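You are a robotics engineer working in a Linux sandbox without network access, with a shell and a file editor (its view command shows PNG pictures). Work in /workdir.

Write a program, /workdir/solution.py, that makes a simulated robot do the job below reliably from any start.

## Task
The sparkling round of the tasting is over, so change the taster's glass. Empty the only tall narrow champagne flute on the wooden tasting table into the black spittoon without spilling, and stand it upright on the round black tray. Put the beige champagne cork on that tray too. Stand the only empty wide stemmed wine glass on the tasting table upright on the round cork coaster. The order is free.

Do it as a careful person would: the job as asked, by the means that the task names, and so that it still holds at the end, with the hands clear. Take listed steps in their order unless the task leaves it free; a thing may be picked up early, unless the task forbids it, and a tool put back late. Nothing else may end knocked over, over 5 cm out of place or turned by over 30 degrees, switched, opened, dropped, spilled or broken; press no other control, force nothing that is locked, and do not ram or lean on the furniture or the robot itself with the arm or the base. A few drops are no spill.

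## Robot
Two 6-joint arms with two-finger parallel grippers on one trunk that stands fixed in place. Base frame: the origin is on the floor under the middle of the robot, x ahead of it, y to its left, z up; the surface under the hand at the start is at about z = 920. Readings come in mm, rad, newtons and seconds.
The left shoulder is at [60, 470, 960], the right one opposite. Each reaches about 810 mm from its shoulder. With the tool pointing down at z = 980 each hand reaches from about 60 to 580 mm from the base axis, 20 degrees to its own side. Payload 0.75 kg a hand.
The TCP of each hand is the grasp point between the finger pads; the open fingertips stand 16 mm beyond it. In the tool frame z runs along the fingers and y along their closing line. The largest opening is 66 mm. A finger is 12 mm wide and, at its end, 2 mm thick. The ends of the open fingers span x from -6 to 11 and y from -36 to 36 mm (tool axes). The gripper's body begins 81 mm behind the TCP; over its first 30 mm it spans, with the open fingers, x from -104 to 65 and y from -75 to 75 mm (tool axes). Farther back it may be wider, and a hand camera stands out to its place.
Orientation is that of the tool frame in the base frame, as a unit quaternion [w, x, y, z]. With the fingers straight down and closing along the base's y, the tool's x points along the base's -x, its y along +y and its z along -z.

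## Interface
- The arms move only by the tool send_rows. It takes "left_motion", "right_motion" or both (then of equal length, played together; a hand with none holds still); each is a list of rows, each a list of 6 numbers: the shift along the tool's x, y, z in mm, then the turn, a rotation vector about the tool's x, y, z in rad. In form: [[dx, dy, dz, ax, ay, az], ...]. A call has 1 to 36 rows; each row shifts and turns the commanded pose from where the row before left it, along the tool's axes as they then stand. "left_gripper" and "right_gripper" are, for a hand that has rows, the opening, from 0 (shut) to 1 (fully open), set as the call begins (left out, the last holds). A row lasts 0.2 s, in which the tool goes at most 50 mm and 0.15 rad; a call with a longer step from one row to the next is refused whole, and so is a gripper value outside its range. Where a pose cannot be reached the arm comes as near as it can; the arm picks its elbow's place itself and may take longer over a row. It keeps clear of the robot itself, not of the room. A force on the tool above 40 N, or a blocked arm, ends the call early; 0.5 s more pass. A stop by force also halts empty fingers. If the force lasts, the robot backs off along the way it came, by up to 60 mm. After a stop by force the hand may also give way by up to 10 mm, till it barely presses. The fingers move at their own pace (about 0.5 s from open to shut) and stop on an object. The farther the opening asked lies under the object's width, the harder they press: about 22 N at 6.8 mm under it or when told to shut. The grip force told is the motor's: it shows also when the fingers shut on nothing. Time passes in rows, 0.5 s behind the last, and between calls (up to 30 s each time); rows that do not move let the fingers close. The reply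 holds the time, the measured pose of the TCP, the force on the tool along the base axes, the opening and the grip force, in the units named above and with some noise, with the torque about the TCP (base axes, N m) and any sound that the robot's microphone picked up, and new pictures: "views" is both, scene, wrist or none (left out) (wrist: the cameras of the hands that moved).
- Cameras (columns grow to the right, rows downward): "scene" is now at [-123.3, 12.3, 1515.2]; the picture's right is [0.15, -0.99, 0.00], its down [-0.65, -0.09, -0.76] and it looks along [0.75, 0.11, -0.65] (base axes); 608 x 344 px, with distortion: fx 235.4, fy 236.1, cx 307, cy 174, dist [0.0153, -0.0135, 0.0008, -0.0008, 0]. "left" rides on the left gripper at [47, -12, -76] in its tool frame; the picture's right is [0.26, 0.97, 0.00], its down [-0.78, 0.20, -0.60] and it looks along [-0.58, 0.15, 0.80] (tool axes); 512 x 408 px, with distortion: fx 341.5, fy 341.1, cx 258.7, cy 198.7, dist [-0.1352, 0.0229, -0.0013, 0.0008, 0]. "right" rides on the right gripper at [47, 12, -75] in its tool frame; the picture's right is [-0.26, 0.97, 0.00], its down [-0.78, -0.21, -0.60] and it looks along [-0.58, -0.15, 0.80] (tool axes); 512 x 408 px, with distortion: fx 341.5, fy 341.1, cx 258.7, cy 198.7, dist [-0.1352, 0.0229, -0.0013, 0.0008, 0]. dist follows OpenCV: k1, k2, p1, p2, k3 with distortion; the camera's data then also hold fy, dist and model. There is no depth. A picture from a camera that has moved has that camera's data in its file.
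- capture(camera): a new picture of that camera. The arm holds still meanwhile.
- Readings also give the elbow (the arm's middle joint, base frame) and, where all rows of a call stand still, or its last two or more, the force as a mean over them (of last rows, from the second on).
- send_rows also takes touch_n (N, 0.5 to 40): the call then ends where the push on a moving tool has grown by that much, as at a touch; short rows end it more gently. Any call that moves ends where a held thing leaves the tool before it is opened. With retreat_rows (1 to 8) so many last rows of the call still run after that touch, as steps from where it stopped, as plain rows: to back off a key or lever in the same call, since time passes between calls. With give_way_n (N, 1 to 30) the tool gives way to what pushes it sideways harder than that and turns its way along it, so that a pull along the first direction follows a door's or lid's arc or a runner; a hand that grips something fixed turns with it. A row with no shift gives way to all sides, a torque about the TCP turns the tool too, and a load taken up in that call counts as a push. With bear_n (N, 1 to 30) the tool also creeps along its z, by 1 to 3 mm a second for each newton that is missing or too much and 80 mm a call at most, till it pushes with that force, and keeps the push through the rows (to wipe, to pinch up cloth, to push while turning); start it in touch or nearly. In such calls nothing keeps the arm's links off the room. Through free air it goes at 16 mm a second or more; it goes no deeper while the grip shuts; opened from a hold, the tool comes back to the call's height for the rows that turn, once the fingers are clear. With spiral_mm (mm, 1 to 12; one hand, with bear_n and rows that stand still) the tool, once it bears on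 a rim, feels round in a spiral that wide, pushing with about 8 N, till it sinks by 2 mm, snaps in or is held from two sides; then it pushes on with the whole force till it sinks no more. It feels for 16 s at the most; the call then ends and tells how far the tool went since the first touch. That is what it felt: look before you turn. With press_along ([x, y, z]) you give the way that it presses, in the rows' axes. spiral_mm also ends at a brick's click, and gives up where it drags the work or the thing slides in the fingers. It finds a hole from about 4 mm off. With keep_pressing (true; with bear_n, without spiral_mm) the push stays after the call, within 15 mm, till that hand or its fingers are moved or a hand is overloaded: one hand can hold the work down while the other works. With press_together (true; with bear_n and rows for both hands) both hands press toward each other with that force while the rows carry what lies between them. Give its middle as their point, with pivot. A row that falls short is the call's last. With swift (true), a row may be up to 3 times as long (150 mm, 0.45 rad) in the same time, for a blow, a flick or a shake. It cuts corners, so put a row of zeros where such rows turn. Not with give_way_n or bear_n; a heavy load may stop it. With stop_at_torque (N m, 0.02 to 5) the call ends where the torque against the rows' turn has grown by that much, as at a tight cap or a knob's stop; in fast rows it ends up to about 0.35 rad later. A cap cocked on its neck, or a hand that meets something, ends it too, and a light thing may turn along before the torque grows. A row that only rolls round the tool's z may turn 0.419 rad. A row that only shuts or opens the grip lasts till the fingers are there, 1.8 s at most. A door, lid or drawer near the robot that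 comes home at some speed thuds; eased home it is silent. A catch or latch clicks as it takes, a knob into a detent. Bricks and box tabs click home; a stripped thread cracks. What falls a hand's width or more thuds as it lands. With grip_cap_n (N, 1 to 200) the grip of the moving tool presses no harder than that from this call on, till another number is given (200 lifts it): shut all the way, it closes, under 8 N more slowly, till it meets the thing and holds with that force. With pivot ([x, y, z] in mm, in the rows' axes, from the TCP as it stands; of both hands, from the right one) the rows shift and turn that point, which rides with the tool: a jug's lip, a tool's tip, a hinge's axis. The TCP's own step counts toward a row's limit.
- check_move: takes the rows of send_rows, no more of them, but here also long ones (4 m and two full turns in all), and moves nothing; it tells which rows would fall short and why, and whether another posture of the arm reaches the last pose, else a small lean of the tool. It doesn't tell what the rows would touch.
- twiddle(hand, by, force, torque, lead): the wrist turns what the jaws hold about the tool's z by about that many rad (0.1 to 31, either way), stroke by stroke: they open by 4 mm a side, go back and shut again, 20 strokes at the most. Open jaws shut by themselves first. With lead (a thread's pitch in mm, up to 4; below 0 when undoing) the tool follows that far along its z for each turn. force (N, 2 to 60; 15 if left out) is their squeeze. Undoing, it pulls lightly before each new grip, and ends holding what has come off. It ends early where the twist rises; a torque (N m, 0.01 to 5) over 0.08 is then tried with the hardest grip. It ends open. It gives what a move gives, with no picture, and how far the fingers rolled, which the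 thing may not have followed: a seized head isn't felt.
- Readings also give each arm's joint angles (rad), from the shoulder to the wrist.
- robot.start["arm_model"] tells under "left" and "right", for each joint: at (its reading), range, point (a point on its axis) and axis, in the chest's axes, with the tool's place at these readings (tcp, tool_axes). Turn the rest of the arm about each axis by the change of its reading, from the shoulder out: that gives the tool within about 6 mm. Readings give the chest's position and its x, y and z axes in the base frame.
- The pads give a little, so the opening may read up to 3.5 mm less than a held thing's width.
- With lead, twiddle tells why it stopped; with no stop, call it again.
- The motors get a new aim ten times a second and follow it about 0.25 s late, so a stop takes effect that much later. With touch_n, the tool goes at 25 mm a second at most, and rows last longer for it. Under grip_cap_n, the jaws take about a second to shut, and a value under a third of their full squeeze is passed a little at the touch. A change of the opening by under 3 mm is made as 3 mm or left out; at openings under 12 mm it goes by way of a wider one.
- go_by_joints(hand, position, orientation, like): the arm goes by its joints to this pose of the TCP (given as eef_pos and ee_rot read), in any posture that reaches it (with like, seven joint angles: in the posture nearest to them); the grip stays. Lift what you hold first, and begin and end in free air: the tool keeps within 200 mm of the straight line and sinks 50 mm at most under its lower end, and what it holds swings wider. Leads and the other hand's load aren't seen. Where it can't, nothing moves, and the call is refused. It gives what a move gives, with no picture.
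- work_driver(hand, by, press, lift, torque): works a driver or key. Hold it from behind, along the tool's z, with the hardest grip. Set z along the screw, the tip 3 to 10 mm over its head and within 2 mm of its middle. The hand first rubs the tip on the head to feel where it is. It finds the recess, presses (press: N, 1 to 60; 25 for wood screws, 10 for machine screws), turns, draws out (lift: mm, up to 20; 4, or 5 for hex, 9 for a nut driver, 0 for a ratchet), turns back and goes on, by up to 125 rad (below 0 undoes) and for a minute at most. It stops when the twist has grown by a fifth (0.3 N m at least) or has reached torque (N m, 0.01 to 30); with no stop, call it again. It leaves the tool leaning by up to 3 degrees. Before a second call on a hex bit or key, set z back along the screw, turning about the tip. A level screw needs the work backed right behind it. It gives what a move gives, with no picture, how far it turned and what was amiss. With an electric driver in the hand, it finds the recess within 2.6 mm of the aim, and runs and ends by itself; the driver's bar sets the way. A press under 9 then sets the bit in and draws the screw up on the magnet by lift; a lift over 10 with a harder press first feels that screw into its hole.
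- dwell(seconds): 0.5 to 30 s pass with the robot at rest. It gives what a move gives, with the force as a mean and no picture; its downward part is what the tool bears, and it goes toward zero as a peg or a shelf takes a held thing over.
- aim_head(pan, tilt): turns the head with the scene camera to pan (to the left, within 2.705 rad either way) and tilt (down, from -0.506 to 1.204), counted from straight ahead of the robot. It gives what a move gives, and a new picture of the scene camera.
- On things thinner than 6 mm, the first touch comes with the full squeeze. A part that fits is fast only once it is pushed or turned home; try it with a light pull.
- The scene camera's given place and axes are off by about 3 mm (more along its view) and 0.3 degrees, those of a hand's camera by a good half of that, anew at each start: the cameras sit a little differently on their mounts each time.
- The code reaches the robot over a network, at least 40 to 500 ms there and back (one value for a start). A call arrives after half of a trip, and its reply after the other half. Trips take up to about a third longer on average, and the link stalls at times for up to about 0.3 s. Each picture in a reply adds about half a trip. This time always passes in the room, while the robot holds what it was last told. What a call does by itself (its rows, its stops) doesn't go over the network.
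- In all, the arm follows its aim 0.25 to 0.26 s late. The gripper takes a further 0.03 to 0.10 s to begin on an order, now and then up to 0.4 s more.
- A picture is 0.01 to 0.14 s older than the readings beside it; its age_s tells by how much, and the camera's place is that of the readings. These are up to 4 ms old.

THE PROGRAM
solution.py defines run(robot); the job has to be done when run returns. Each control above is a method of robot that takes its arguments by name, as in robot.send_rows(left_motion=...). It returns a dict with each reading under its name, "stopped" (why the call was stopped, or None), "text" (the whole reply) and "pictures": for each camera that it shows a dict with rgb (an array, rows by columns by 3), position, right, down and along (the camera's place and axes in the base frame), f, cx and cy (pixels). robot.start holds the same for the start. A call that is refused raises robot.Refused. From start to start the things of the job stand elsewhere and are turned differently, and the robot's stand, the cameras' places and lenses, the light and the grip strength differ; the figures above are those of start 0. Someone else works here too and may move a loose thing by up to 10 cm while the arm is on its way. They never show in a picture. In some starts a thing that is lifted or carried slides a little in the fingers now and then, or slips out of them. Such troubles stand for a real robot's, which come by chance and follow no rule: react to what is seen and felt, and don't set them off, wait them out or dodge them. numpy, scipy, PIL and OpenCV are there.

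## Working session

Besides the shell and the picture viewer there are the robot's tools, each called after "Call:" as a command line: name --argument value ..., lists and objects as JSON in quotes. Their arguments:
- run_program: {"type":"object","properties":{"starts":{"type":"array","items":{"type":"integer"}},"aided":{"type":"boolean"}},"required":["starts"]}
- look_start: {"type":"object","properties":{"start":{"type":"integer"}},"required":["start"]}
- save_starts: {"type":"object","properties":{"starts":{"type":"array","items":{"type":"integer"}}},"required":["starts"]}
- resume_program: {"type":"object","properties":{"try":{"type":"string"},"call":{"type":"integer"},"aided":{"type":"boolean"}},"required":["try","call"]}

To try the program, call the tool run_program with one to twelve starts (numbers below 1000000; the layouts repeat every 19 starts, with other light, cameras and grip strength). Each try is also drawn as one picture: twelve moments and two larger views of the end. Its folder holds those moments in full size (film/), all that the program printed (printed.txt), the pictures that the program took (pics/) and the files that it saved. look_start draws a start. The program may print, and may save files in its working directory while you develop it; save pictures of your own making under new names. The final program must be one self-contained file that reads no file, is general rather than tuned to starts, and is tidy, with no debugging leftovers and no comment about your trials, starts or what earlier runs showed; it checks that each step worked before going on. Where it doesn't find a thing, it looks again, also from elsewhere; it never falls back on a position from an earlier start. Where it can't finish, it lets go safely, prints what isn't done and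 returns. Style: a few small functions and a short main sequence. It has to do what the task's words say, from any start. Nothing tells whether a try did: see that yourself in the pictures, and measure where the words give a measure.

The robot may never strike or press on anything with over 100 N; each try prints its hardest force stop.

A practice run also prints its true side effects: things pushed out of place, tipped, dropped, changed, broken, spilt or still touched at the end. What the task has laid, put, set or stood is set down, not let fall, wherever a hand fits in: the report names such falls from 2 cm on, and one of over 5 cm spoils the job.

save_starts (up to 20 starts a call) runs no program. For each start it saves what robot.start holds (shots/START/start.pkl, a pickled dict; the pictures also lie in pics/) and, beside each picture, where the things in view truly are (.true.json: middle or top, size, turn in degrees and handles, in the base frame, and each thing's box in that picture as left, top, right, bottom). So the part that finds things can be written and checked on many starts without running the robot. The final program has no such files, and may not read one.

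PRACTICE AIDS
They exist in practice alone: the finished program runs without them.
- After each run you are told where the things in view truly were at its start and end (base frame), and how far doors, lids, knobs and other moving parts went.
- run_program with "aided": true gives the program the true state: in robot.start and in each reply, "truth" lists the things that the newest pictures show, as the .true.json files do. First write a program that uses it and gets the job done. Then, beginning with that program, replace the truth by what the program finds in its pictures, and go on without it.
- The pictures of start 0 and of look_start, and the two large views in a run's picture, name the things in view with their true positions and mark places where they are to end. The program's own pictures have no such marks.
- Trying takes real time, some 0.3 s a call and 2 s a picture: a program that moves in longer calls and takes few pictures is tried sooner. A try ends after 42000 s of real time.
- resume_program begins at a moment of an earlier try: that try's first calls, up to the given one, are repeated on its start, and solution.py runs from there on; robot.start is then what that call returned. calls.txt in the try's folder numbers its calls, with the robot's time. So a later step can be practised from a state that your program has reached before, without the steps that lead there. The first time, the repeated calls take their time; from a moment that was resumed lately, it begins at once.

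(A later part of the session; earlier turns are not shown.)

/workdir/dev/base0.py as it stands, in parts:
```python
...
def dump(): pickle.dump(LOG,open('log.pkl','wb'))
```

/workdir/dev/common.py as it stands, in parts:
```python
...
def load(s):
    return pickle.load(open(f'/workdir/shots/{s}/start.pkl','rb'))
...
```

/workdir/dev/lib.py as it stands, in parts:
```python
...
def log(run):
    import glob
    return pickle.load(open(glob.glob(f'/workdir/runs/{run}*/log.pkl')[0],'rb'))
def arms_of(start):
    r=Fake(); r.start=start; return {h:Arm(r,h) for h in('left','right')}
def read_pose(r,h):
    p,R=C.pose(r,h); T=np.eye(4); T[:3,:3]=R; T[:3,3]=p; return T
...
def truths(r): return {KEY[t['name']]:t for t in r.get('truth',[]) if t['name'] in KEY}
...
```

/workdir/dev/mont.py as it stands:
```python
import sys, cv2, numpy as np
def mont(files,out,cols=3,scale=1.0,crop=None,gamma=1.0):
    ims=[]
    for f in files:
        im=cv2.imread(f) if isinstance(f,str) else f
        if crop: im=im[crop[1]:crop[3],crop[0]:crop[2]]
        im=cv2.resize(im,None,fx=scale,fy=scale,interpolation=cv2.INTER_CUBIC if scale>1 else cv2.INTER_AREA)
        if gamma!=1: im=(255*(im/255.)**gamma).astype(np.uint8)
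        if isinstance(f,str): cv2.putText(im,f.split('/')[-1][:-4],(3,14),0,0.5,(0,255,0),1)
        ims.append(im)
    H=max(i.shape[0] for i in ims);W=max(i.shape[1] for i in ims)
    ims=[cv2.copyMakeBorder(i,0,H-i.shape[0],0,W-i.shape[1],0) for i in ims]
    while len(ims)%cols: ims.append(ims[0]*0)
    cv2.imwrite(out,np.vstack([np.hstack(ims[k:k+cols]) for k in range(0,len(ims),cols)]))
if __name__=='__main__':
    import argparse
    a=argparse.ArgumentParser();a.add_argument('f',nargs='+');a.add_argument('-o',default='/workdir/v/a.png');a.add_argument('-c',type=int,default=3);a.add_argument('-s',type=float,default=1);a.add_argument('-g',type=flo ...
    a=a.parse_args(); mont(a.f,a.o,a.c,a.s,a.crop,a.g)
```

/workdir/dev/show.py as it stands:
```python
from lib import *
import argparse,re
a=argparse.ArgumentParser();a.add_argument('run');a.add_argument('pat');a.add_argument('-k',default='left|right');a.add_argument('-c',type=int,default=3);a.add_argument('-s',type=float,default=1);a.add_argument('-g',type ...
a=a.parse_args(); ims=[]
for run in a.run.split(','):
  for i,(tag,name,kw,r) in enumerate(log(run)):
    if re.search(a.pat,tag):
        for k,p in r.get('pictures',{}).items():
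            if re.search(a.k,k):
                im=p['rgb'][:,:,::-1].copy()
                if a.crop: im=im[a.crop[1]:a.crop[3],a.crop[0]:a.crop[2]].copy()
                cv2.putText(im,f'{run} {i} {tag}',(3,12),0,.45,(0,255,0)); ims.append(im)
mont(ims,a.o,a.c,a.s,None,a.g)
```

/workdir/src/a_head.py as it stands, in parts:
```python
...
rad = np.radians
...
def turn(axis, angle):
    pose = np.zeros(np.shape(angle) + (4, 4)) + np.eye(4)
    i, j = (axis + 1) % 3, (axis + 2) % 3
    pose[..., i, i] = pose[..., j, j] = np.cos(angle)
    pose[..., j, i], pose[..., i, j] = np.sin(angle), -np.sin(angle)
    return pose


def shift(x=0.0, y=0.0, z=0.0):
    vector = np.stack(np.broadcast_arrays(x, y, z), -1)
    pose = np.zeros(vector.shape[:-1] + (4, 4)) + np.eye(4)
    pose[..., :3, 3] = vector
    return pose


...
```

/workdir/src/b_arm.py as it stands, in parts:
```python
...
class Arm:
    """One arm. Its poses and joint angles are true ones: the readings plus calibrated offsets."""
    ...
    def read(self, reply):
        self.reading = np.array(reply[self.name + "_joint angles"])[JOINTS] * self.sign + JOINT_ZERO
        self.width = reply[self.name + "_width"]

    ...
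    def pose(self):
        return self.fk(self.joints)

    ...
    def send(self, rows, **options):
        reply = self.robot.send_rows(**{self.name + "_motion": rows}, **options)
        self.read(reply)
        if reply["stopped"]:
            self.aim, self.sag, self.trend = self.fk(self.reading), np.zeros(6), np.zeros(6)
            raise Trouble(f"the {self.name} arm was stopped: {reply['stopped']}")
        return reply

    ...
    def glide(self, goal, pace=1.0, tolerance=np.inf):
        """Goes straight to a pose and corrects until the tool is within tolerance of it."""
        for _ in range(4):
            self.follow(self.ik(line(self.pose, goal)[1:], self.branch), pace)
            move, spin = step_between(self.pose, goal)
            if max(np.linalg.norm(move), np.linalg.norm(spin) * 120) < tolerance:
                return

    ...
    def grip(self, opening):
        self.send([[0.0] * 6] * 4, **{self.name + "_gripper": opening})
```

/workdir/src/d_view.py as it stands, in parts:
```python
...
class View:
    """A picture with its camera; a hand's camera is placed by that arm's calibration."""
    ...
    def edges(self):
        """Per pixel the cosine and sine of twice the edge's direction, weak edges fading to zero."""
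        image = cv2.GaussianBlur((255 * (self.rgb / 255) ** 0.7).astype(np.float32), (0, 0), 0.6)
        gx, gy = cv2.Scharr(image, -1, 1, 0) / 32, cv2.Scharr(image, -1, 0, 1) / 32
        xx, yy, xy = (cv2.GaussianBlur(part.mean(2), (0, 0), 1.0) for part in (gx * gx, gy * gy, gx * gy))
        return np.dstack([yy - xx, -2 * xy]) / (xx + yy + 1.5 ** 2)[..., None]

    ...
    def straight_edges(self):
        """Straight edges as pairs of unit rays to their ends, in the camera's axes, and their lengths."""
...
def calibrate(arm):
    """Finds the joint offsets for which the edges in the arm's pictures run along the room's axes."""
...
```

Call:
run_program --starts '[100,101,102,103,104,105,106]' --aided true

```text
start 100: the program ran to its end; ended at 328 s after 154 calls; force stops 0; side effects: none; picture: runs/011_start100/film.png
truly, at the start (base frame, mm): champagne flute middle [418.0, 26.0, 1028.0], turned -110.0 degrees; spittoon middle [586.0, 116.0, 1003.0], turned -14.0 degrees; round tray middle [473.0, -188.0, 932.0], turned -90.0 degrees; champagne cork middle [292.0, 34.0, 944.0], turned 84.0 degrees; white wine glass middle [430.0, 283.0, 1026.0], turned 106.0 degrees; coaster middle [358.0, 146.0, 923.0], turned -88.0 degrees; jar lid middle [566.0, 489.0, 981.0], turned -92.0 degrees; jar lid middle [564.0, 411.0, 981.0], turned -94.0 degrees; jar lid middle [564.0, 567.0, 981.0], turned -101.0 degrees; aroma jar middle [566.0, 489.0, 952.0], turned -92.0 degrees; jar lid middle [560.0, 333.0, 981.0], turned -87.0 degrees; aroma jar middle [564.0, 411.0, 952.0], turned -94.0 degrees; dark chocolate middle [559.0, -457.0, 933.0], turned -157.0 degrees; aroma jar middle [564.0, 567.0, 952.0], turned -101.0 degrees; dark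 chocolate middle [571.0, -427.0, 933.0], turned 109.0 degrees; aroma jar middle [560.0, 333.0, 952.0], turned -87.0 degrees
truly, at the end (base frame, mm): champagne flute middle [407.0, -151.0, 1032.0], turned -115.0 degrees; spittoon middle [586.0, 116.0, 1003.0], turned -14.0 degrees; round tray middle [473.0, -188.0, 932.0], turned -90.0 degrees; white wine glass middle [359.0, 142.0, 1032.0], turned 83.0 degrees; coaster middle [358.0, 146.0, 923.0], turned -88.0 degrees; jar lid middle [566.0, 489.0, 981.0], turned -92.0 degrees; jar lid middle [564.0, 411.0, 981.0], turned -94.0 degrees; jar lid middle [564.0, 567.0, 981.0], turned -101.0 degrees; jar lid middle [560.0, 333.0, 981.0], turned -87.0 degrees; aroma jar middle [566.0, 489.0, 952.0], turned -92.0 degrees; aroma jar middle [564.0, 411.0, 952.0], turned -94.0 degrees; dark chocolate middle [559.0, -457.0, 933.0], turned -157.0 degrees; dark chocolate middle [571.0, -427.0, 933.0], turned 109.0 degrees; aroma jar middle [564.0, 567.0, 952.0], turned -101.0 degrees; dark chocolate middle [589.0, -469.0, 933.0], turned -66.0 degrees; small dish middle [580.0, -448.0, 930.0], turned -90.0 degrees
truly, parts that move: right table drawer slides from 0 (shut) to 340 (open) mm: 0 at the start, 0 to 0 on the way, 0 at the end; left table drawer slides from 0 (shut) to 340 (open) mm: 0 at the start, 0 to 0 on the way, 0 at the end
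   cork r1 lifted [ 7.  2. 11.] t1 w27.4 above [ 6.  4. 10.] t0 w27.4 z True -1.0 err [-3.  1.  0.]
   flute l-1 lifted [-43.  -4. -15.] t1 w6.8 above [-42.  -2. -13.] t1 w6.5 z True 0.3 err [-1.  -0.5  0. ]
   glass l1 lifted [-42.  -1.  -9.] t0 w7.2 above [-42.  -2.  -9.] t0 w7.2 z True -1.3 err [ 1. -4.  0.]

start 101: the program ran to its end; ended at 318 s after 155 calls; force stops 0; side effects: none; picture: runs/011_start101/film.png
truly, at the start (base frame, mm): champagne flute middle [420.0, -55.0, 1028.0], turned -1.0 degrees; spittoon middle [565.0, -109.0, 1003.0], turned -96.0 degrees; round tray middle [439.0, -360.0, 932.0], turned -90.0 degrees; champagne cork middle [260.0, -244.0, 944.0], turned -96.0 degrees; white wine glass middle [373.0, 140.0, 1026.0], turned -77.0 degrees; coaster middle [297.0, -116.0, 923.0], turned 174.0 degrees; jar lid middle [531.0, 395.0, 981.0], turned -101.0 degrees; aroma jar middle [531.0, 395.0, 952.0], turned -101.0 degrees; jar lid middle [533.0, 317.0, 981.0], turned -92.0 degrees; aroma jar middle [533.0, 317.0, 952.0], turned -92.0 degrees; dark chocolate middle [538.0, -599.0, 933.0], turned 109.0 degrees; dark chocolate middle [526.0, -629.0, 933.0], turned -157.0 degrees; small dish middle [547.0, -620.0, 930.0], turned -90.0 degrees; jar lid middle [531.0, 239.0, 981.0], turned -94.0 degrees; dark chocolate middle [568.0, -611.0, 933.0], turned 23.0 degrees; dark chocolate middle [556.0, -641.0, 933.0], turned -66.0 degrees
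truly, at the end (base frame, mm): champagne flute middle [504.0, -398.0, 1032.0], turned -39.0 degrees; spittoon middle [565.0, -109.0, 1003.0], turned -96.0 degrees; round tray middle [439.0, -360.0, 932.0], turned -90.0 degrees; champagne cork middle [369.0, -358.0, 948.0], turned -107.0 degrees; white wine glass middle [299.0, -110.0, 1032.0], turned -110.0 degrees; coaster middle [298.0, -116.0, 923.0], turned 174.0 degrees; jar lid middle [531.0, 395.0, 981.0], turned -101.0 degrees; jar lid middle [533.0, 317.0, 981.0], turned -92.0 degrees; aroma jar middle [531.0, 395.0, 952.0], turned -101.0 degrees; aroma jar middle [533.0, 317.0, 952.0], turned -92.0 degrees; dark chocolate middle [538.0, -599.0, 933.0], turned 109.0 degrees; dark chocolate middle [526.0, -629.0, 933.0], turned -157.0 degrees; jar lid middle [531.0, 239.0, 981.0], turned -94.0 degrees; small dish middle [547.0, -620.0, 930.0], turned -90.0 degrees; dark chocolate middle [568.0, -611.0, 933.0], turned 23.0 degrees; dark chocolate middle [556.0, -641.0, 933.0], turned -66.0 degrees
truly, parts that move: right table drawer slides from 0 (shut) to 340 (open) mm: 0 at the start, 0 to 0 on the way, 0 at the end; left table drawer slides from 0 (shut) to 340 (open) mm: 0 at the start, 0 to 0 on the way, 0 at the end
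   flute r1 lifted [-45.   4. -14.] t1 w7.0 above [-46.  -1. -13.] t1 w6.6 z True -3.9 err [ 0.  -0.5  0. ]
   glass l1 lifted [-40.   3.  -8.] t1 w3.8 above [-39.   8.  -9.] t0 w3.8 z True 1.4 err [2. 6. 0.]
   cork r1 lifted [ 0.  2. 10.] t1 w27.6 above [ 1.  2. 10.] t1 w27.6 z True -3.5 err [5. 2. 0.]

start 102: the program ran to its end; ended at 333 s after 163 calls; force stops 0; side effects: flute tipped; spilled 119 ml or g; something was spilt; picture: runs/011_start102/film.png
truly, at the start (base frame, mm): champagne flute middle [432.0, 103.0, 1028.0], turned 38.0 degrees; spittoon middle [598.0, 128.0, 1003.0], turned 89.0 degrees; round tray middle [527.0, -141.0, 932.0], turned 171.0 degrees; champagne cork middle [307.0, 26.0, 944.0], turned 118.0 degrees; white wine glass middle [431.0, 289.0, 1026.0], turned 82.0 degrees; coaster middle [305.0, 226.0, 923.0], turned -4.0 degrees; jar lid middle [564.0, 441.0, 981.0], turned -94.0 degrees; jar lid middle [566.0, 519.0, 981.0], turned -92.0 degrees; jar lid middle [560.0, 363.0, 981.0], turned -87.0 degrees; aroma jar middle [564.0, 441.0, 952.0], turned -94.0 degrees; jar lid middle [564.0, 597.0, 981.0], turned -101.0 degrees; aroma jar middle [566.0, 519.0, 952.0], turned -92.0 degrees; dark chocolate middle [559.0, -427.0, 933.0], turned -157.0 degrees; aroma jar middle [560.0, 363.0, 952.0], turned -87.0 degrees; dark chocolate middle [571.0, -397.0, 933.0], turned 109.0 degrees; aroma jar middle [564.0, 597.0, 952.0], turned -101.0 degrees
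truly, at the end (base frame, mm): champagne flute middle [493.0, -117.0, 991.0], turned 37.0 degrees; spittoon middle [600.0, 129.0, 1003.0], turned 89.0 degrees; round tray middle [523.0, -138.0, 932.0], turned 171.0 degrees; champagne cork middle [523.0, -140.0, 948.0], turned 90.0 degrees; white wine glass middle [304.0, 226.0, 1032.0], turned 64.0 degrees; coaster middle [305.0, 226.0, 923.0], turned -4.0 degrees; jar lid middle [564.0, 441.0, 981.0], turned -94.0 degrees; jar lid middle [566.0, 519.0, 981.0], turned -92.0 degrees; jar lid middle [560.0, 363.0, 981.0], turned -87.0 degrees; jar lid middle [564.0, 597.0, 981.0], turned -101.0 degrees; aroma jar middle [564.0, 441.0, 952.0], turned -94.0 degrees; aroma jar middle [566.0, 519.0, 952.0], turned -92.0 degrees; dark chocolate middle [559.0, -427.0, 933.0], turned -157.0 degrees; aroma jar middle [560.0, 363.0, 952.0], turned -87.0 degrees; jar lid middle [562.0, 285.0, 981.0], turned -96.0 degrees; aroma jar middle [564.0, 597.0, 952.0], turned -101.0 degrees
truly, parts that move: right table drawer slides from 0 (shut) to 340 (open) mm: 0 at the start, 0 to 0 on the way, 0 at the end; left table drawer slides from 0 (shut) to 340 (open) mm: 0 at the start, 0 to 0 on the way, 0 at the end
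   cork r1 lifted [5. 4. 9.] t4 w27.9 above [ 8.  2. 10.] t4 w27.9 z True 0.3 err [ 0. -1.  0.]
   flute l-1 lifted [-32.   1.  13.] t46 w5.0 above [-26.   0.  23.] t64 w5.3 z True -6.5 err [ 30.  -14.5 -13. ]
   glass l1 lifted [-40.   4.  -8.] t0 w7.1 above [-41.   2. -10.] t0 w7.1 z True 0.2 err [-1.  0.  0.]

start 103: the program ran to its end; ended at 325 s after 155 calls; force stops 0; side effects: none; picture: runs/011_start103/film.png
truly, at the start (base frame, mm): champagne flute middle [286.0, 46.0, 1028.0], turned 171.0 degrees; spittoon middle [561.0, 76.0, 1003.0], turned 79.0 degrees; round tray middle [505.0, -191.0, 932.0], turned 93.0 degrees; champagne cork middle [260.0, -105.0, 944.0], turned 5.0 degrees; white wine glass middle [408.0, 395.0, 1026.0], turned 58.0 degrees; coaster middle [397.0, 162.0, 923.0], turned -164.0 degrees; jar lid middle [564.0, 431.0, 981.0], turned -94.0 degrees; jar lid middle [566.0, 509.0, 981.0], turned -92.0 degrees; jar lid middle [560.0, 353.0, 981.0], turned -87.0 degrees; jar lid middle [564.0, 587.0, 981.0], turned -101.0 degrees; aroma jar middle [564.0, 431.0, 952.0], turned -94.0 degrees; aroma jar middle [566.0, 509.0, 952.0], turned -92.0 degrees; dark chocolate middle [559.0, -437.0, 933.0], turned -157.0 degrees; aroma jar middle [560.0, 353.0, 952.0], turned -87.0 degrees; dark chocolate middle [571.0, -407.0, 933.0], turned 109.0 degrees; aroma jar middle [564.0, 587.0, 952.0], turned -101.0 degrees
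truly, at the end (base frame, mm): champagne flute middle [542.0, -192.0, 1032.0], turned 175.0 degrees; spittoon middle [561.0, 76.0, 1003.0], turned 79.0 degrees; round tray middle [505.0, -191.0, 932.0], turned 93.0 degrees; champagne cork middle [431.0, -195.0, 948.0], turned -22.0 degrees; white wine glass middle [395.0, 163.0, 1032.0], turned 27.0 degrees; coaster middle [397.0, 162.0, 923.0], turned -164.0 degrees; jar lid middle [564.0, 431.0, 981.0], turned -94.0 degrees; jar lid middle [566.0, 509.0, 981.0], turned -92.0 degrees; jar lid middle [560.0, 353.0, 981.0], turned -87.0 degrees; jar lid middle [564.0, 587.0, 981.0], turned -101.0 degrees; dark chocolate middle [559.0, -437.0, 933.0], turned -157.0 degrees; aroma jar middle [564.0, 431.0, 952.0], turned -94.0 degrees; aroma jar middle [566.0, 509.0, 952.0], turned -92.0 degrees; dark chocolate middle [571.0, -407.0, 933.0], turned 109.0 degrees; dark chocolate middle [589.0, -449.0, 933.0], turned -66.0 degrees; small dish middle [580.0, -428.0, 930.0], turned -90.0 degrees
truly, parts that move: right table drawer slides from 0 (shut) to 340 (open) mm: 0 at the start, 0 to 0 on the way, 0 at the end; left table drawer slides from 0 (shut) to 340 (open) mm: 0 at the start, 0 to 0 on the way, 0 at the end
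   flute r1 lifted [-42.  -2. -13.] t0 w4.9 above [-43.  -0. -16.] t1 w4.5 z True -1.9 err [-3. -1.  0.]
   glass l1 lifted [-46.   9.  -9.] t1 w7.4 above [-46.   3. -12.] t1 w7.4 z True -5.6 err [-2.  1.  0.]
   cork r1 lifted [ 7. -3. 10.] t1 w28.1 above [ 6. -3.  9.] t1 w28.1 z True -1.0 err [ 1. -4.  0.]

start 104: the program ran to its end; ended at 343 s after 148 calls; force stops 0; side effects: none; picture: runs/011_start104/film.png
truly, at the start (base frame, mm): champagne flute middle [412.0, -190.0, 1028.0], turned 5.0 degrees; spittoon middle [579.0, -156.0, 1003.0], turned -173.0 degrees; round tray middle [536.0, -426.0, 932.0], turned -167.0 degrees; champagne cork middle [255.0, -464.0, 944.0], turned -24.0 degrees; white wine glass middle [448.0, 68.0, 1026.0], turned 26.0 degrees; coaster middle [300.0, -123.0, 923.0], turned -4.0 degrees; jar lid middle [564.0, 276.0, 981.0], turned -101.0 degrees; aroma jar middle [564.0, 276.0, 952.0], turned -101.0 degrees; jar lid middle [566.0, 198.0, 981.0], turned -92.0 degrees; right table drawer middle [464.0, -628.0, 799.0], slid to 0.0 (shut 0.0, open 340.0); dark chocolate middle [571.0, -718.0, 933.0], turned 109.0 degrees; aroma jar middle [566.0, 198.0, 952.0], turned -92.0 degrees; dark chocolate middle [559.0, -748.0, 933.0], turned -157.0 degrees
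truly, at the end (base frame, mm): champagne flute middle [558.0, -458.0, 1032.0], turned -35.0 degrees; spittoon middle [579.0, -156.0, 1003.0], turned -173.0 degrees; round tray middle [536.0, -426.0, 932.0], turned -167.0 degrees; champagne cork middle [477.0, -389.0, 948.0], turned 36.0 degrees; white wine glass middle [299.0, -122.0, 1032.0], turned -2.0 degrees; coaster middle [300.0, -123.0, 923.0], turned -4.0 degrees; jar lid middle [564.0, 276.0, 981.0], turned -101.0 degrees; aroma jar middle [564.0, 276.0, 952.0], turned -101.0 degrees; jar lid middle [566.0, 198.0, 981.0], turned -92.0 degrees
truly, parts that move: right table drawer slides from 0 (shut) to 340 (open) mm: 0 at the start, 0 to 0 on the way, 0 at the end; left table drawer slides from 0 (shut) to 340 (open) mm: 0 at the start, 0 to 0 on the way, 0 at the end
   flute r1 lifted [-43.   4. -14.] t1 w4.6 above [-44.   3. -13.] t1 w4.3 z True -0.8 err [2.  2.6 0. ]
   glass l1 lifted [-40.   0.  -9.] t1 w4.6 above [-37.   1.  -9.] t0 w4.6 z True 3.6 err [-1.  1.  0.]
   cork r1 lifted [ 5.  3. 10.] t1 w27.8 above [ 2.  2. 11.] t0 w27.8 z True -1.8 err [ 6.  -0.5  0. ]

start 105: the program ran to its end; ended at 338 s after 160 calls; force stops 0; side effects: none; picture: runs/011_start105/film.png
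truly, at the start (base frame, mm): champagne flute middle [336.0, 131.0, 1028.0], turned 61.0 degrees; spittoon middle [641.0, 234.0, 1003.0], turned 170.0 degrees; round tray middle [473.0, -85.0, 932.0], turned -90.0 degrees; champagne cork middle [418.0, 94.0, 944.0], turned -168.0 degrees; white wine glass middle [363.0, 390.0, 1026.0], turned -104.0 degrees; coaster middle [408.0, 262.0, 923.0], turned 76.0 degrees; jar lid middle [560.0, 436.0, 981.0], turned -87.0 degrees; jar lid middle [564.0, 514.0, 981.0], turned -94.0 degrees; jar lid middle [562.0, 358.0, 981.0], turned -96.0 degrees; aroma jar middle [560.0, 436.0, 952.0], turned -87.0 degrees; jar lid middle [566.0, 592.0, 981.0], turned -92.0 degrees; aroma jar middle [564.0, 514.0, 952.0], turned -94.0 degrees; aroma jar middle [562.0, 358.0, 952.0], turned -96.0 degrees; tumbler middle [570.0, -580.0, 966.0], turned -90.0 degrees; aroma jar middle [566.0, 592.0, 952.0], turned -92.0 degrees; dark chocolate middle [559.0, -354.0, 933.0], turned -157.0 degrees
truly, at the end (base frame, mm): champagne flute middle [514.0, -88.0, 1032.0], turned 52.0 degrees; spittoon middle [641.0, 234.0, 1003.0], turned 170.0 degrees; round tray middle [473.0, -85.0, 932.0], turned -90.0 degrees; champagne cork middle [434.0, -18.0, 948.0], turned -140.0 degrees; white wine glass middle [407.0, 262.0, 1032.0], turned -131.0 degrees; coaster middle [409.0, 262.0, 923.0], turned 75.0 degrees; jar lid middle [560.0, 436.0, 981.0], turned -87.0 degrees; jar lid middle [564.0, 514.0, 981.0], turned -94.0 degrees; jar lid middle [566.0, 592.0, 981.0], turned -92.0 degrees; aroma jar middle [560.0, 436.0, 952.0], turned -87.0 degrees; aroma jar middle [564.0, 514.0, 952.0], turned -94.0 degrees; aroma jar middle [566.0,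 592.0, 952.0], turned -92.0 degrees; tumbler middle [570.0, -580.0, 966.0], turned -90.0 degrees; jar lid middle [564.0, 670.0, 981.0], turned -101.0 degrees; dark chocolate middle [559.0, -354.0, 933.0], turned -157.0 degrees; dark chocolate middle [589.0, -366.0, 933.0], turned -66.0 degrees
truly, parts that move: left table drawer slides from 0 (shut) to 340 (open) mm: 0 at the start, 0 to 0 on the way, 0 at the end; right table drawer slides from 0 (shut) to 340 (open) mm: 0 at the start, 0 to 0 on the way, 0 at the end
   flute l-1 lifted [-39.  -2. -11.] t1 w6.8 above [-34.  -0.  -4.] t3 w6.6 z True 11.1 err [ 1. -3.  0.]
   cork l1 lifted [ 7. -2.  9.] t5 w28.4 above [ 8. -2.  7.] t4 w28.2 z True -1.5 err [-1.5  2.   0. ]
   glass l1 lifted [-42.  -3.  -9.] t1 w6.2 above [-42.  -3.  -8.] t1 w6.2 z True -1.8 err [-1.  0.  0.]

start 106: the program ran to its end; ended at 303 s after 152 calls; force stops 0; side effects: none; picture: runs/011_start106/film.png
truly, at the start (base frame, mm): champagne flute middle [283.0, 82.0, 1028.0], turned -75.0 degrees; spittoon middle [458.0, 73.0, 1003.0], turned 12.0 degrees; round tray middle [506.0, -173.0, 932.0], turned 92.0 degrees; champagne cork middle [282.0, -11.0, 944.0], turned -53.0 degrees; white wine glass middle [384.0, 343.0, 1026.0], turned -150.0 degrees; coaster middle [281.0, 206.0, 923.0], turned 98.0 degrees; jar lid middle [566.0, 484.0, 981.0], turned -92.0 degrees; jar lid middle [564.0, 406.0, 981.0], turned -94.0 degrees; jar lid middle [564.0, 562.0, 981.0], turned -101.0 degrees; aroma jar middle [566.0, 484.0, 952.0], turned -92.0 degrees; jar lid middle [560.0, 328.0, 981.0], turned -87.0 degrees; dark chocolate middle [559.0, -462.0, 933.0], turned -157.0 degrees; aroma jar middle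 [564.0, 406.0, 952.0], turned -94.0 degrees; aroma jar middle [564.0, 562.0, 952.0], turned -101.0 degrees; dark chocolate middle [571.0, -432.0, 933.0], turned 109.0 degrees; aroma jar middle [560.0, 328.0, 952.0], turned -87.0 degrees
truly, at the end (base frame, mm): champagne flute middle [547.0, -172.0, 1032.0], turned -72.0 degrees; spittoon middle [458.0, 73.0, 1003.0], turned 12.0 degrees; round tray middle [506.0, -173.0, 932.0], turned 92.0 degrees; champagne cork middle [429.0, -171.0, 948.0], turned -81.0 degrees; white wine glass middle [283.0, 205.0, 1032.0], turned 179.0 degrees; coaster middle [281.0, 206.0, 923.0], turned 98.0 degrees; jar lid middle [566.0, 484.0, 981.0], turned -92.0 degrees; jar lid middle [564.0, 406.0, 981.0], turned -94.0 degrees; jar lid middle [564.0, 562.0, 981.0], turned -101.0 degrees; jar lid middle [560.0, 328.0, 981.0], turned -87.0 degrees; aroma jar middle [566.0, 484.0, 952.0], turned -92.0 degrees; dark chocolate middle [559.0, -462.0, 933.0], turned -157.0 degrees; aroma jar middle [564.0, 406.0, 952.0], turned -94.0 degrees; dark chocolate middle [571.0, -432.0, 933.0], turned 109.0 degrees; aroma jar middle [564.0, 562.0, 952.0], turned -101.0 degrees; dark chocolate middle [589.0, -474.0, 933.0], turned -66.0 degrees
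truly, parts that move: right table drawer slides from 0 (shut) to 340 (open) mm: 0 at the start, 0 to 0 on the way, 0 at the end; left table drawer slides from 0 (shut) to 340 (open) mm: 0 at the start, 0 to 0 on the way, 0 at the end
   flute r1 lifted [-42.   1. -10.] t1 w6.8 above [-41.   1. -11.] t0 w6.8 z True 2.8 err [1. 1. 0.]
   glass l1 lifted [-43.   1.  -8.] t0 w7.0 above [-35.  -0.  -6.] t1 w7.0 z True 6.9 err [ 2. -1.  0.]
   cork r1 lifted [7. 3. 9.] t1 w29.4 above [8. 3. 9.] t1 w29.1 z True -2.8 err [-2.  2.  0.]
```

```bash
cd /workdir/dev; cat held.py; python - <<'E'
from lib import *
L=log('011_start102')
for i,(tag,name,kw,r) in enumerate(L):
    t=truths(r).get('flute')
    if tag.startswith('flute') and tag.split()[-1] in('at','shut','lifted','near') or tag=='before pour':
        T=read_pose(r,'left')
        print(i,tag,len(kw.get('left_motion',[])),round(r['clock'],1),T[:3,3],r['left_width'],r['left_grip_force'],r['left_wrist_force'],r['left_moment'],t and (t['centre'],t['tilt']),r['stopped'],r['text'][-150:] if 'sound' in r['text'] else '')
E
python show.py 011_start102 'flute (near|at|shut|lifted)|before pour' -c 3 -s 1
```

```text
from lib import *
L=log(sys.argv[1]); 
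for i,(tag,name,kw,r) in enumerate(L):
    for h in('left','right'):
        if h+'_motion' in kw and r[h+'_width']<50:
            M=read_pose(r,h); T=truths(r)
            n=min(('flute','glass','cork'),key=lambda n:np.linalg.norm(T[n]['centre']-M[:3,3]) if n in T else 1e9)
            if n in T: t=T[n]; print(i,tag,len(kw[h+'_motion']),r['clock'],n,'tcp',M[:3,3].round(1),'rel',(np.linalg.inv(M)@np.r_[t['centre'],1])[:3].round(),'tilt',t['tilt'],'foot',t['foot_top_z'][0],'w',r[h+'_width'],r[h+'_grip_force'],'Fz',r[h+'_wrist_force'][2],r['stopped'] or '')
76 flute near 1 162.2 [384.2 100.3 999.1] 66.0 0.1 [-5.5, 10.1, 1.8] [0.03, -0.12, 0.35] ([432.0, 103.0, 1028.0], 0) None 
77 flute near 6 164.2 [426.6  93.9 983.8] 66.0 0.0 [-6.9, 9.6, 1.9] [0.04, -0.15, 0.33] ([432.0, 103.0, 1028.0], 0) None 
78 flute at 1 165.1 [426.8  93.7 983.9] 66.0 0.2 [-7.3, 9.7, 1.9] [0.0, -0.17, 0.36] ([432.0, 103.0, 1028.0], 0) None 
79 flute at 4 167.1 [427.   92.9 984.3] 6.8 33.1 [-5.2, 6.1, 2.7] [0.11, 0.0, 0.22] ([432.0, 104.0, 1029.0], 0) None 
80 flute shut 1 167.9 [427.1  92.9 984.3] 6.8 33.4 [-5.2, 5.4, 3.3] [0.14, 0.0, 0.24] ([432.0, 104.0, 1029.0], 0) None 
81 flute shut 7 170.2 [ 427.2   92.2 1022.1] 5.0 32.5 [2.0, 0.0, -12.2] [0.03, -0.02, -0.04] ([453.0, 100.0, 1047.0], 46) None 
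82 flute lifted 1 171.0 [ 427.2   92.  1022.6] 5.0 33.2 [1.6, -1.1, -11.0] [0.06, 0.02, -0.02] ([453.0, 100.0, 1048.0], 46) None 
83 flute lifted 5 173.0 [ 426.3   92.2 1056.2] 5.3 33.2 [1.2, -2.0, -5.3] [0.0, 0.06, -0.22] ([458.0, 97.0, 1072.0], 65) None 
84 flute lifted 22 178.0 [ 574.2  -16.7 1067.4] 5.3 33.4 [-15.7, 21.8, -6.0] [0.2, 0.09, 0.36] ([606.0, -11.0, 1081.0], 64) None 
85 flute lifted 3 179.3 [ 574.5  -17.  1066.4] 5.3 32.7 [1.1, -0.2, 2.9] [-0.07, 0.09, -0.25] ([606.0, -12.0, 1080.0], 64) None 
86 before pour 1 180.1 [ 574.5  -17.  1066. ] 5.3 32.8 [0.7, 0.7, 1.9] [-0.04, 0.11, -0.22] ([606.0, -12.0, 1080.0], 64) None 
87 before pour 0 181.5 [ 574.6  -16.7 1064.8] 5.3 32.7 [3.9, -3.6, 3.1] [-0.03, 0.27, 0.1] ([606.0, -11.0, 1079.0], 64) None 
88 before pour 18 185.9 [ 571.6  -14.7 1069.6] 5.3 32.8 [16.3, -21.8, -3.8] [0.02, 0.26, 0.37] ([607.0, 3.0, 1082.0], 69) None 
89 before pour 4 187.3 [ 571.7  -14.4 1086.6] 5.3 32.5 [1.4, -1.4, -9.3] [-0.01, 0.04, -0.18] ([607.0, 3.0, 1099.0], 69) None 
90 before pour 3 188.6 [ 572.7  -11.4 1088.1] 5.3 34.0 [15.6, -20.4, -5.3] [0.11, 0.08, 0.38] ([608.0, 6.0, 1101.0], 69) None 
91 before pour 3 189.8 [ 572.9  -11.4 1088.5] 5.3 33.0 [-11.1, 12.8, -4.1] [0.08, 0.13, 0.27] ([608.0, 6.0, 1102.0], 68) None 
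92 before pour 3 191.1 [ 571.6  -13.4 1091.4] 5.3 32.8 [-10.5, 15.4, -3.7] [0.0, 0.01, -0.39] ([607.0, 4.0, 1104.0], 68) None 
93 before pour 36 198.9 [ 563.7  -49.3 1116.2] 5.3 32.5 [-1.1, 2.6, -5.4] [-0.09, 0.18, -0.24] ([602.0, -25.0, 1121.0], 83) None 
94 before pour 36 206.7 [ 571.4   -9.1 1198.2] 5.3 32.6 [16.7, -18.3, -0.5] [0.03, 0.26, -0.28] ([610.0, 15.0, 1193.0], 101) None 
95 before pour 1 207.6 [ 571.6   -7.7 1199.1] 5.3 32.9 [16.9, -18.7, -1.8] [-0.16, 0.05, 0.21] ([610.0, 17.0, 1193.0], 101) None 
96 before pour 8 209.8 [ 571.8   -7.4 1199.6] 5.3 33.2 [11.7, -14.4, -3.2] [-0.12, -0.02, 0.31] ([610.0, 17.0, 1194.0], 101) None 
97 before pour 36 217.7 [ 572.9  -12.  1091.9] 5.3 33.0 [-12.5, 18.4, -2.3] [-0.1, -0.08, -0.37] ([607.0, 3.0, 1105.0], 66) None 
98 before pour 10 220.3 [ 574.4  -14.1 1072.9] 5.3 33.1 [-14.2, 23.4, -4.2] [-0.17, 0.02, -0.36] ([606.0, -8.0, 1087.0], 64) None 
```

View /workdir/v/a.png

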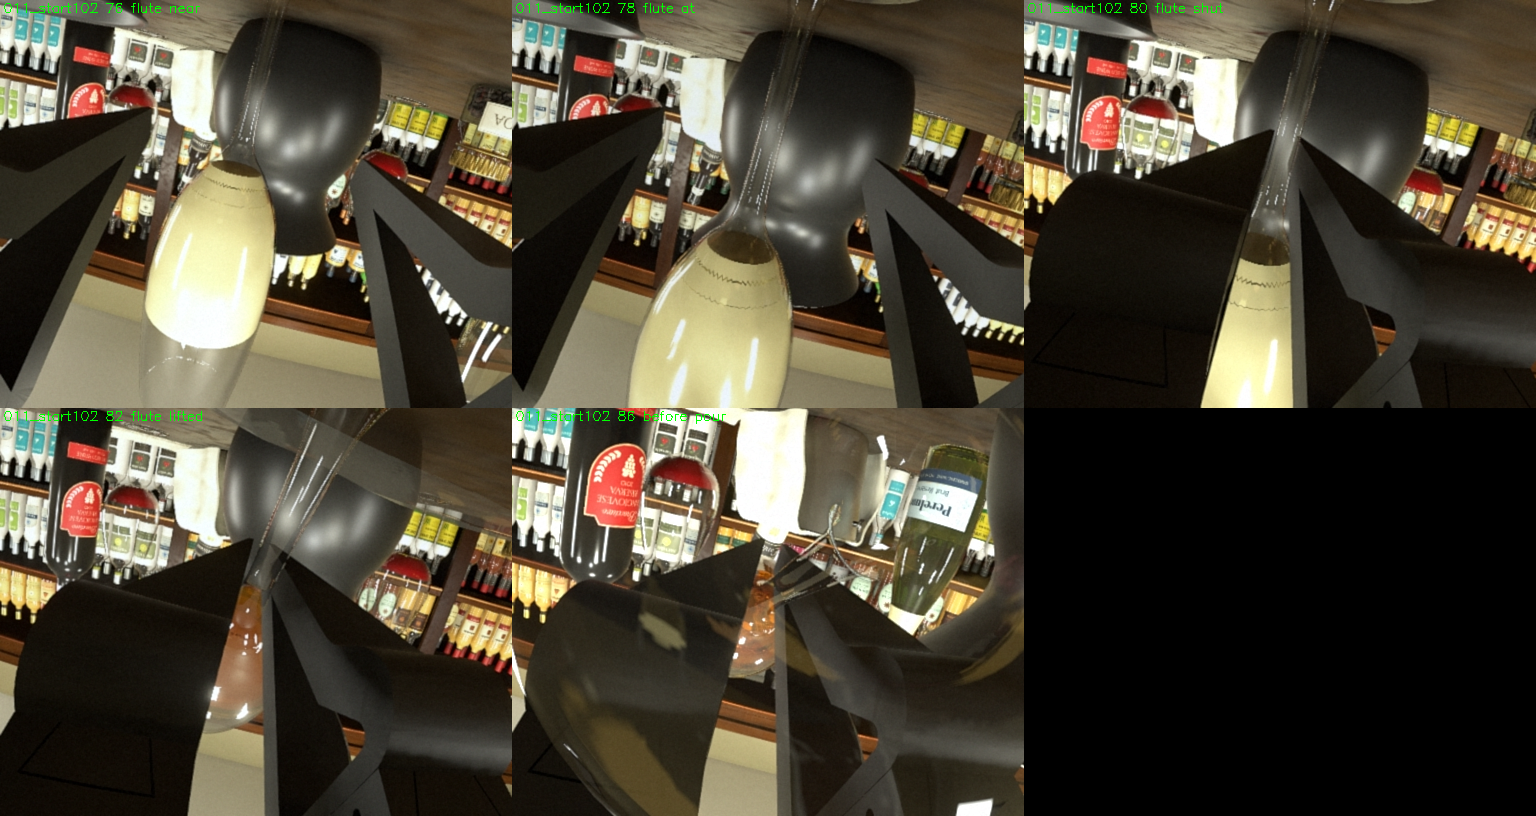

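```bash
cd /workdir; cat > dev/exp1.py <<'E'

np.set_printoptions(precision=1, suppress=True, linewidth=200)
def run(robot):
    r=robot.start
    for i in range(14):
        w,x,y,z=r['left_ee_rot']; R=Rotation.from_quat([x,y,z,w]).as_matrix()
        r=robot.send_rows(left_motion=[[*(R.T@[0,0,5.0]),0,0,0]],views='scene' if i==0 else 'none')
        t=[t for t in r['truth'] if t['name']=='champagne flute'][0]
        print(round(r['clock'],1),r['left_eef_pos'][2],t['centre'],t['tilt'],r['left_width'],r['left_grip_force'],r['stopped'] or '')
E
cat src/a_head.py dev/exp1.py > solution.py; grep -n "" runs/011_start102/calls.txt | sed -n '79,83p' | cut -c1-120
```

```text
79:79 167.1 s send_rows
80:80 167.9 s send_rows
81:81 170.2 s send_rows
82:82 171.0 s send_rows
83:83 173.0 s send_rows
```

Call:
resume_program --try "011_start102" --call 80 --aided true

```text
start 102: the program ran to its end; ended at 180 s after 14 calls; force stops 0; side effects: flute tipped; flute is still touched; picture: runs/012_start102/film.png
truly, at the start (base frame, mm): champagne flute middle [432.0, 103.0, 1028.0], turned 38.0 degrees; spittoon middle [598.0, 128.0, 1003.0], turned 89.0 degrees; round tray middle [527.0, -141.0, 932.0], turned 171.0 degrees; champagne cork middle [307.0, 26.0, 944.0], turned 118.0 degrees; white wine glass middle [431.0, 289.0, 1026.0], turned 82.0 degrees; coaster middle [305.0, 226.0, 923.0], turned -4.0 degrees; jar lid middle [564.0, 441.0, 981.0], turned -94.0 degrees; jar lid middle [566.0, 519.0, 981.0], turned -92.0 degrees; jar lid middle [560.0, 363.0, 981.0], turned -87.0 degrees; aroma jar middle [564.0, 441.0, 952.0], turned -94.0 degrees; jar lid middle [564.0, 597.0, 981.0], turned -101.0 degrees; aroma jar middle [566.0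, 519.0, 952.0], turned -92.0 degrees; dark chocolate middle [559.0, -427.0, 933.0], turned -157.0 degrees; aroma jar middle [560.0, 363.0, 952.0], turned -87.0 degrees; dark chocolate middle [571.0, -397.0, 933.0], turned 109.0 degrees; aroma jar middle [564.0, 597.0, 952.0], turned -101.0 degrees
truly, at the end (base frame, mm): champagne flute middle [453.0, 101.0, 1054.0], turned 40.0 degrees; spittoon middle [599.0, 128.0, 1003.0], turned 90.0 degrees; round tray middle [528.0, -140.0, 932.0], turned 171.0 degrees; champagne cork middle [527.0, -142.0, 948.0], turned 90.0 degrees; white wine glass middle [431.0, 289.0, 1026.0], turned 82.0 degrees; coaster middle [305.0, 226.0, 923.0], turned -4.0 degrees; jar lid middle [562.0, 285.0, 981.0], turned -96.0 degrees; aroma jar middle [562.0, 285.0, 952.0], turned -96.0 degrees; left table drawer middle [465.0, 332.0, 799.0], slid to 0.0 (shut 0.0, open 340.0); jar lid middle [564.0, 441.0, 981.0], turned -94.0 degrees; aroma jar middle [564.0, 441.0, 952.0], turned -94.0 degrees; dark chocolate middle [559.0, -427.0, 933.0], turned -157.0 degrees; dark chocolate middle [571.0, -397.0, 933.0], turned 109.0 degrees; dark chocolate middle [589.0, -439.0, 933.0], turned -66.0 degrees; small dish middle [580.0, -418.0, 930.0], turned -90.0 degrees; dark chocolate middle [601.0, -409.0, 933.0], turned 23.0 degrees
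truly, parts that move: right table drawer slides from 0 (shut) to 340 (open) mm: 0 at the start, 0 to 0 on the way, 0 at the end; left table drawer slides from 0 (shut) to 340 (open) mm: 0 at the start, 0 to 0 on the way, 0 at the end
168.8 984.3 [433.0, 104.0, 1029.0] 0 6.8 32.6 
169.7 984.4 [433.0, 104.0, 1029.0] 0 6.8 33.3 
170.5 984.5 [433.0, 104.0, 1029.0] 0 6.8 33.4 
171.4 984.7 [433.0, 104.0, 1029.0] 1 6.8 32.6 
172.3 985.1 [433.0, 103.0, 1029.0] 1 6.8 32.3 
173.1 990.2 [432.0, 104.0, 1034.0] 1 6.8 32.8 
173.9 996.9 [435.0, 104.0, 1031.0] 4 7.1 32.8 
174.7 1000.3 [435.0, 104.0, 1034.0] 4 7.1 32.9 
175.6 1005.5 [435.0, 104.0, 1039.0] 4 7.1 32.5 
176.4 1010.7 [448.0, 101.0, 1038.0] 32 7.8 0.2 
177.2 1015.1 [453.0, 101.0, 1039.0] 46 5.3 32.9 
178.1 1020.0 [453.0, 101.0, 1044.0] 46 5.3 33.0 
179.0 1025.4 [453.0, 101.0, 1049.0] 46 5.3 33.4 
179.8 1030.6 [453.0, 101.0, 1054.0] 46 5.3 33.2
```

```bash
cd /workdir/dev; cat >> lib.py <<'E'
def replay(run,upto=10**9):
    """Yields (i,tag,reply,arms,views) with the arms calibrated as in the run."""
    L=log(run); A=arms_of(L[0][3])
    for i,(tag,name,kw,r) in enumerate(L[:upto+1]):
        V={}
        for a in A.values(): a.read(r)
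        for k,p in r.get('pictures',{}).items():
            V[k]=View(p,A.get(k))
            if k in A and i: A[k].edges.append((V[k],*V[k].straight_edges())); calibrate(A[k])
        yield i,tag,r,A,V
E
python - <<'E'
from lib import *
for run in ('011_start100',):
  for i,tag,r,A,V in replay(run):
    if V and tag in('glass shut','glass near'): print(run,i,tag,list(A['left'].offset.round(4)),A['left'].pose[:3,3],truths(r)['glass']['centre'])
E
python show.py 011_start100,011_start101 'glass (over target)' -k scene -c 2 -s 3 --crop 60 40 380 260
```

```text
011_start100 125 glass near [np.float64(-0.0105), np.float64(0.0004), np.float64(0.0004), np.float64(0.0285), np.float64(-0.0168), np.float64(-0.0264)] [386.45 265.76 995.46] [430.0, 283.0, 1026.0]
011_start100 129 glass shut [np.float64(-0.01), np.float64(0.0004), np.float64(0.0004), np.float64(0.0263), np.float64(-0.0178), np.float64(-0.0256)] [429.51 281.45 983.2 ] [431.0, 281.0, 1026.0]
```

View /workdir/v/a.png

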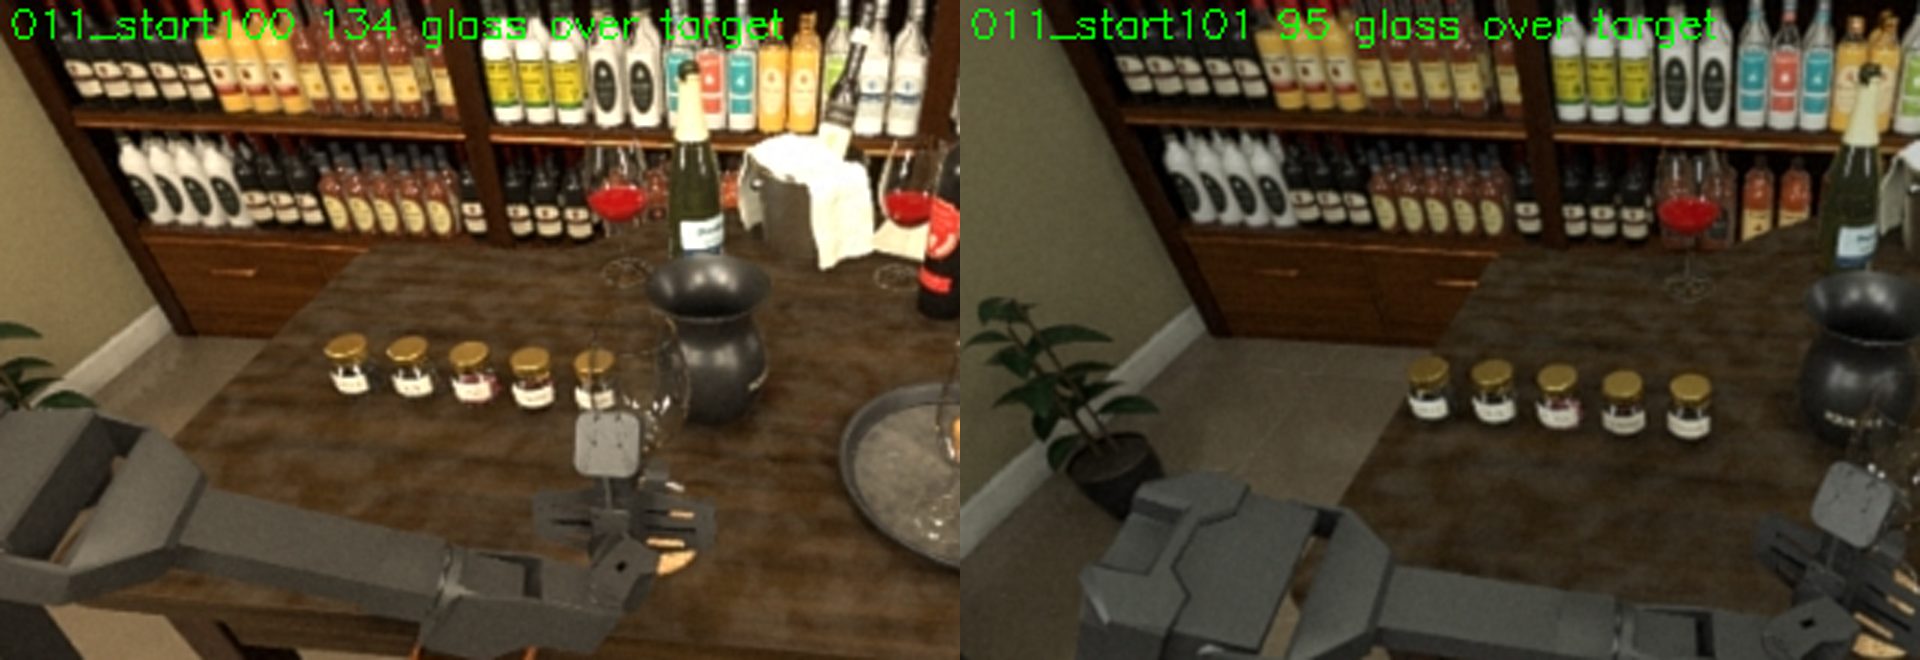

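```bash
cd /workdir; cat > dev/exp1.py <<'E'

np.set_printoptions(precision=1, suppress=True, linewidth=200)
import pickle
def run(robot):
    st=robot.start
    if 'arm_model' not in st: st['arm_model']=pickle.load(open('/workdir/shots/0/start.pkl','rb'))['arm_model']
    arm=Arm(robot,'left'); arm.offset=np.array([-0.01,0.0004,0.0004,0.0263,-0.0178,-0.0256])
    pics=[]
    def say(tag):
        r=arm.send([[0.]*6],views='both'); t=[t for t in r['truth'] if t['name']=='white wine glass'][0]; pics.append(r['pictures'])
        print(tag,'pitch',np.degrees(np.arcsin(-arm.pose[2,2])).round(1),(np.linalg.inv(arm.pose)@np.r_[t['centre'],1])[:3].round(),'tilt',t['tilt'],r['left_width'],r['left_grip_force'])
    P=arm.pose
    try:
        arm.glide(shift(z=60)@P,.4,2); say('lifted')
        arm.glide(shift(z=60)@P@turn(Y,rad(-12)),.4,2); say('lean12')
        arm.grip(0.17); say('slack')
        for lean in (8,4,0,-4):
            arm.glide(shift(z=60)@P@turn(Y,rad(-lean)),.3,2); say(f'lean{lean}')
    except Trouble as e: print(e)
    pickle.dump(pics,open('pics.pkl','wb'))
E
cat src/a_head.py src/b_arm.py dev/exp1.py > solution.py
```

```text
(no output)
```

Call:
resume_program --try "011_start100" --call 129 --aided true

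```text
start 100: the program ran to its end; ended at 309 s after 16 calls; force stops 0; side effects: white glass tipped; white glass was dropped, not set down; picture: runs/013_start100/film.png
truly, at the start (base frame, mm): champagne flute middle [418.0, 26.0, 1028.0], turned -110.0 degrees; spittoon middle [586.0, 116.0, 1003.0], turned -14.0 degrees; round tray middle [473.0, -188.0, 932.0], turned -90.0 degrees; champagne cork middle [292.0, 34.0, 944.0], turned 84.0 degrees; white wine glass middle [430.0, 283.0, 1026.0], turned 106.0 degrees; coaster middle [358.0, 146.0, 923.0], turned -88.0 degrees; jar lid middle [566.0, 489.0, 981.0], turned -92.0 degrees; jar lid middle [564.0, 411.0, 981.0], turned -94.0 degrees; jar lid middle [564.0, 567.0, 981.0], turned -101.0 degrees; aroma jar middle [566.0, 489.0, 952.0], turned -92.0 degrees; jar lid middle [560.0, 333.0, 981.0], turned -87.0 degrees; aroma jar middle [564.0, 411.0, 952.0], turned -94.0 degrees; dark chocolate middle [559.0, -457.0, 933.0], turned -157.0 degrees; aroma jar middle [564.0, 567.0, 952.0], turned -101.0 degrees; dark chocolate middle [571.0, -427.0, 933.0], turned 109.0 degrees; aroma jar middle [560.0, 333.0, 952.0], turned -87.0 degrees
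truly, at the end (base frame, mm): champagne flute middle [407.0, -151.0, 1032.0], turned -115.0 degrees; spittoon middle [586.0, 116.0, 1003.0], turned -14.0 degrees; round tray middle [473.0, -188.0, 932.0], turned -90.0 degrees; white wine glass middle [454.0, 279.0, 988.0], turned 103.0 degrees; coaster middle [358.0, 146.0, 923.0], turned -88.0 degrees; jar lid middle [562.0, 255.0, 981.0], turned -95.0 degrees; aroma jar middle [562.0, 255.0, 952.0], turned -95.0 degrees; jar lid middle [564.0, 411.0, 981.0], turned -94.0 degrees; aroma jar middle [564.0, 411.0, 952.0], turned -94.0 degrees; left table drawer middle [465.0, 332.0, 799.0], slid to 0.0 (shut 0.0, open 340.0); jar lid middle [566.0, 489.0, 981.0], turned -92.0 degrees; aroma jar middle [566.0, 489.0, 952.0], turned -92.0 degrees; jar lid middle [564.0, 567.0, 981.0], turned -101.0 degrees; aroma jar middle [564.0, 567.0, 952.0], turned -101.0 degrees; dark chocolate middle [559.0, -457.0, 933.0], turned -157.0 degrees; dark chocolate middle [571.0, -427.0, 933.0], turned 109.0 degrees
truly, parts that move: right table drawer slides from 0 (shut) to 340 (open) mm: 0 at the start, 0 to 0 on the way, 0 at the end; left table drawer slides from 0 (shut) to 340 (open) mm: 0 at the start, 0 to 0 on the way, 0 at the end
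lifted pitch 14.5 [-43.  -1.  -9.] tilt 0 7.2 32.6
lean12 pitch 2.2 [-42.  -1.  -9.] tilt 12 7.2 32.5
slack pitch 2.0 [ 47. -15.  38.] tilt 70 11.0 0.0
lean8 pitch 6.2 [ 53. -11.  28.] tilt 73 11.0 0.0
lean4 pitch 10.2 [ 51. -11.  32.] tilt 73 11.0 0.0
lean0 pitch 14.4 [ 48. -11.  35.] tilt 73 11.0 0.0
lean-4 pitch 18.3 [ 46. -11.  39.] tilt 73 11.0 0.2
```

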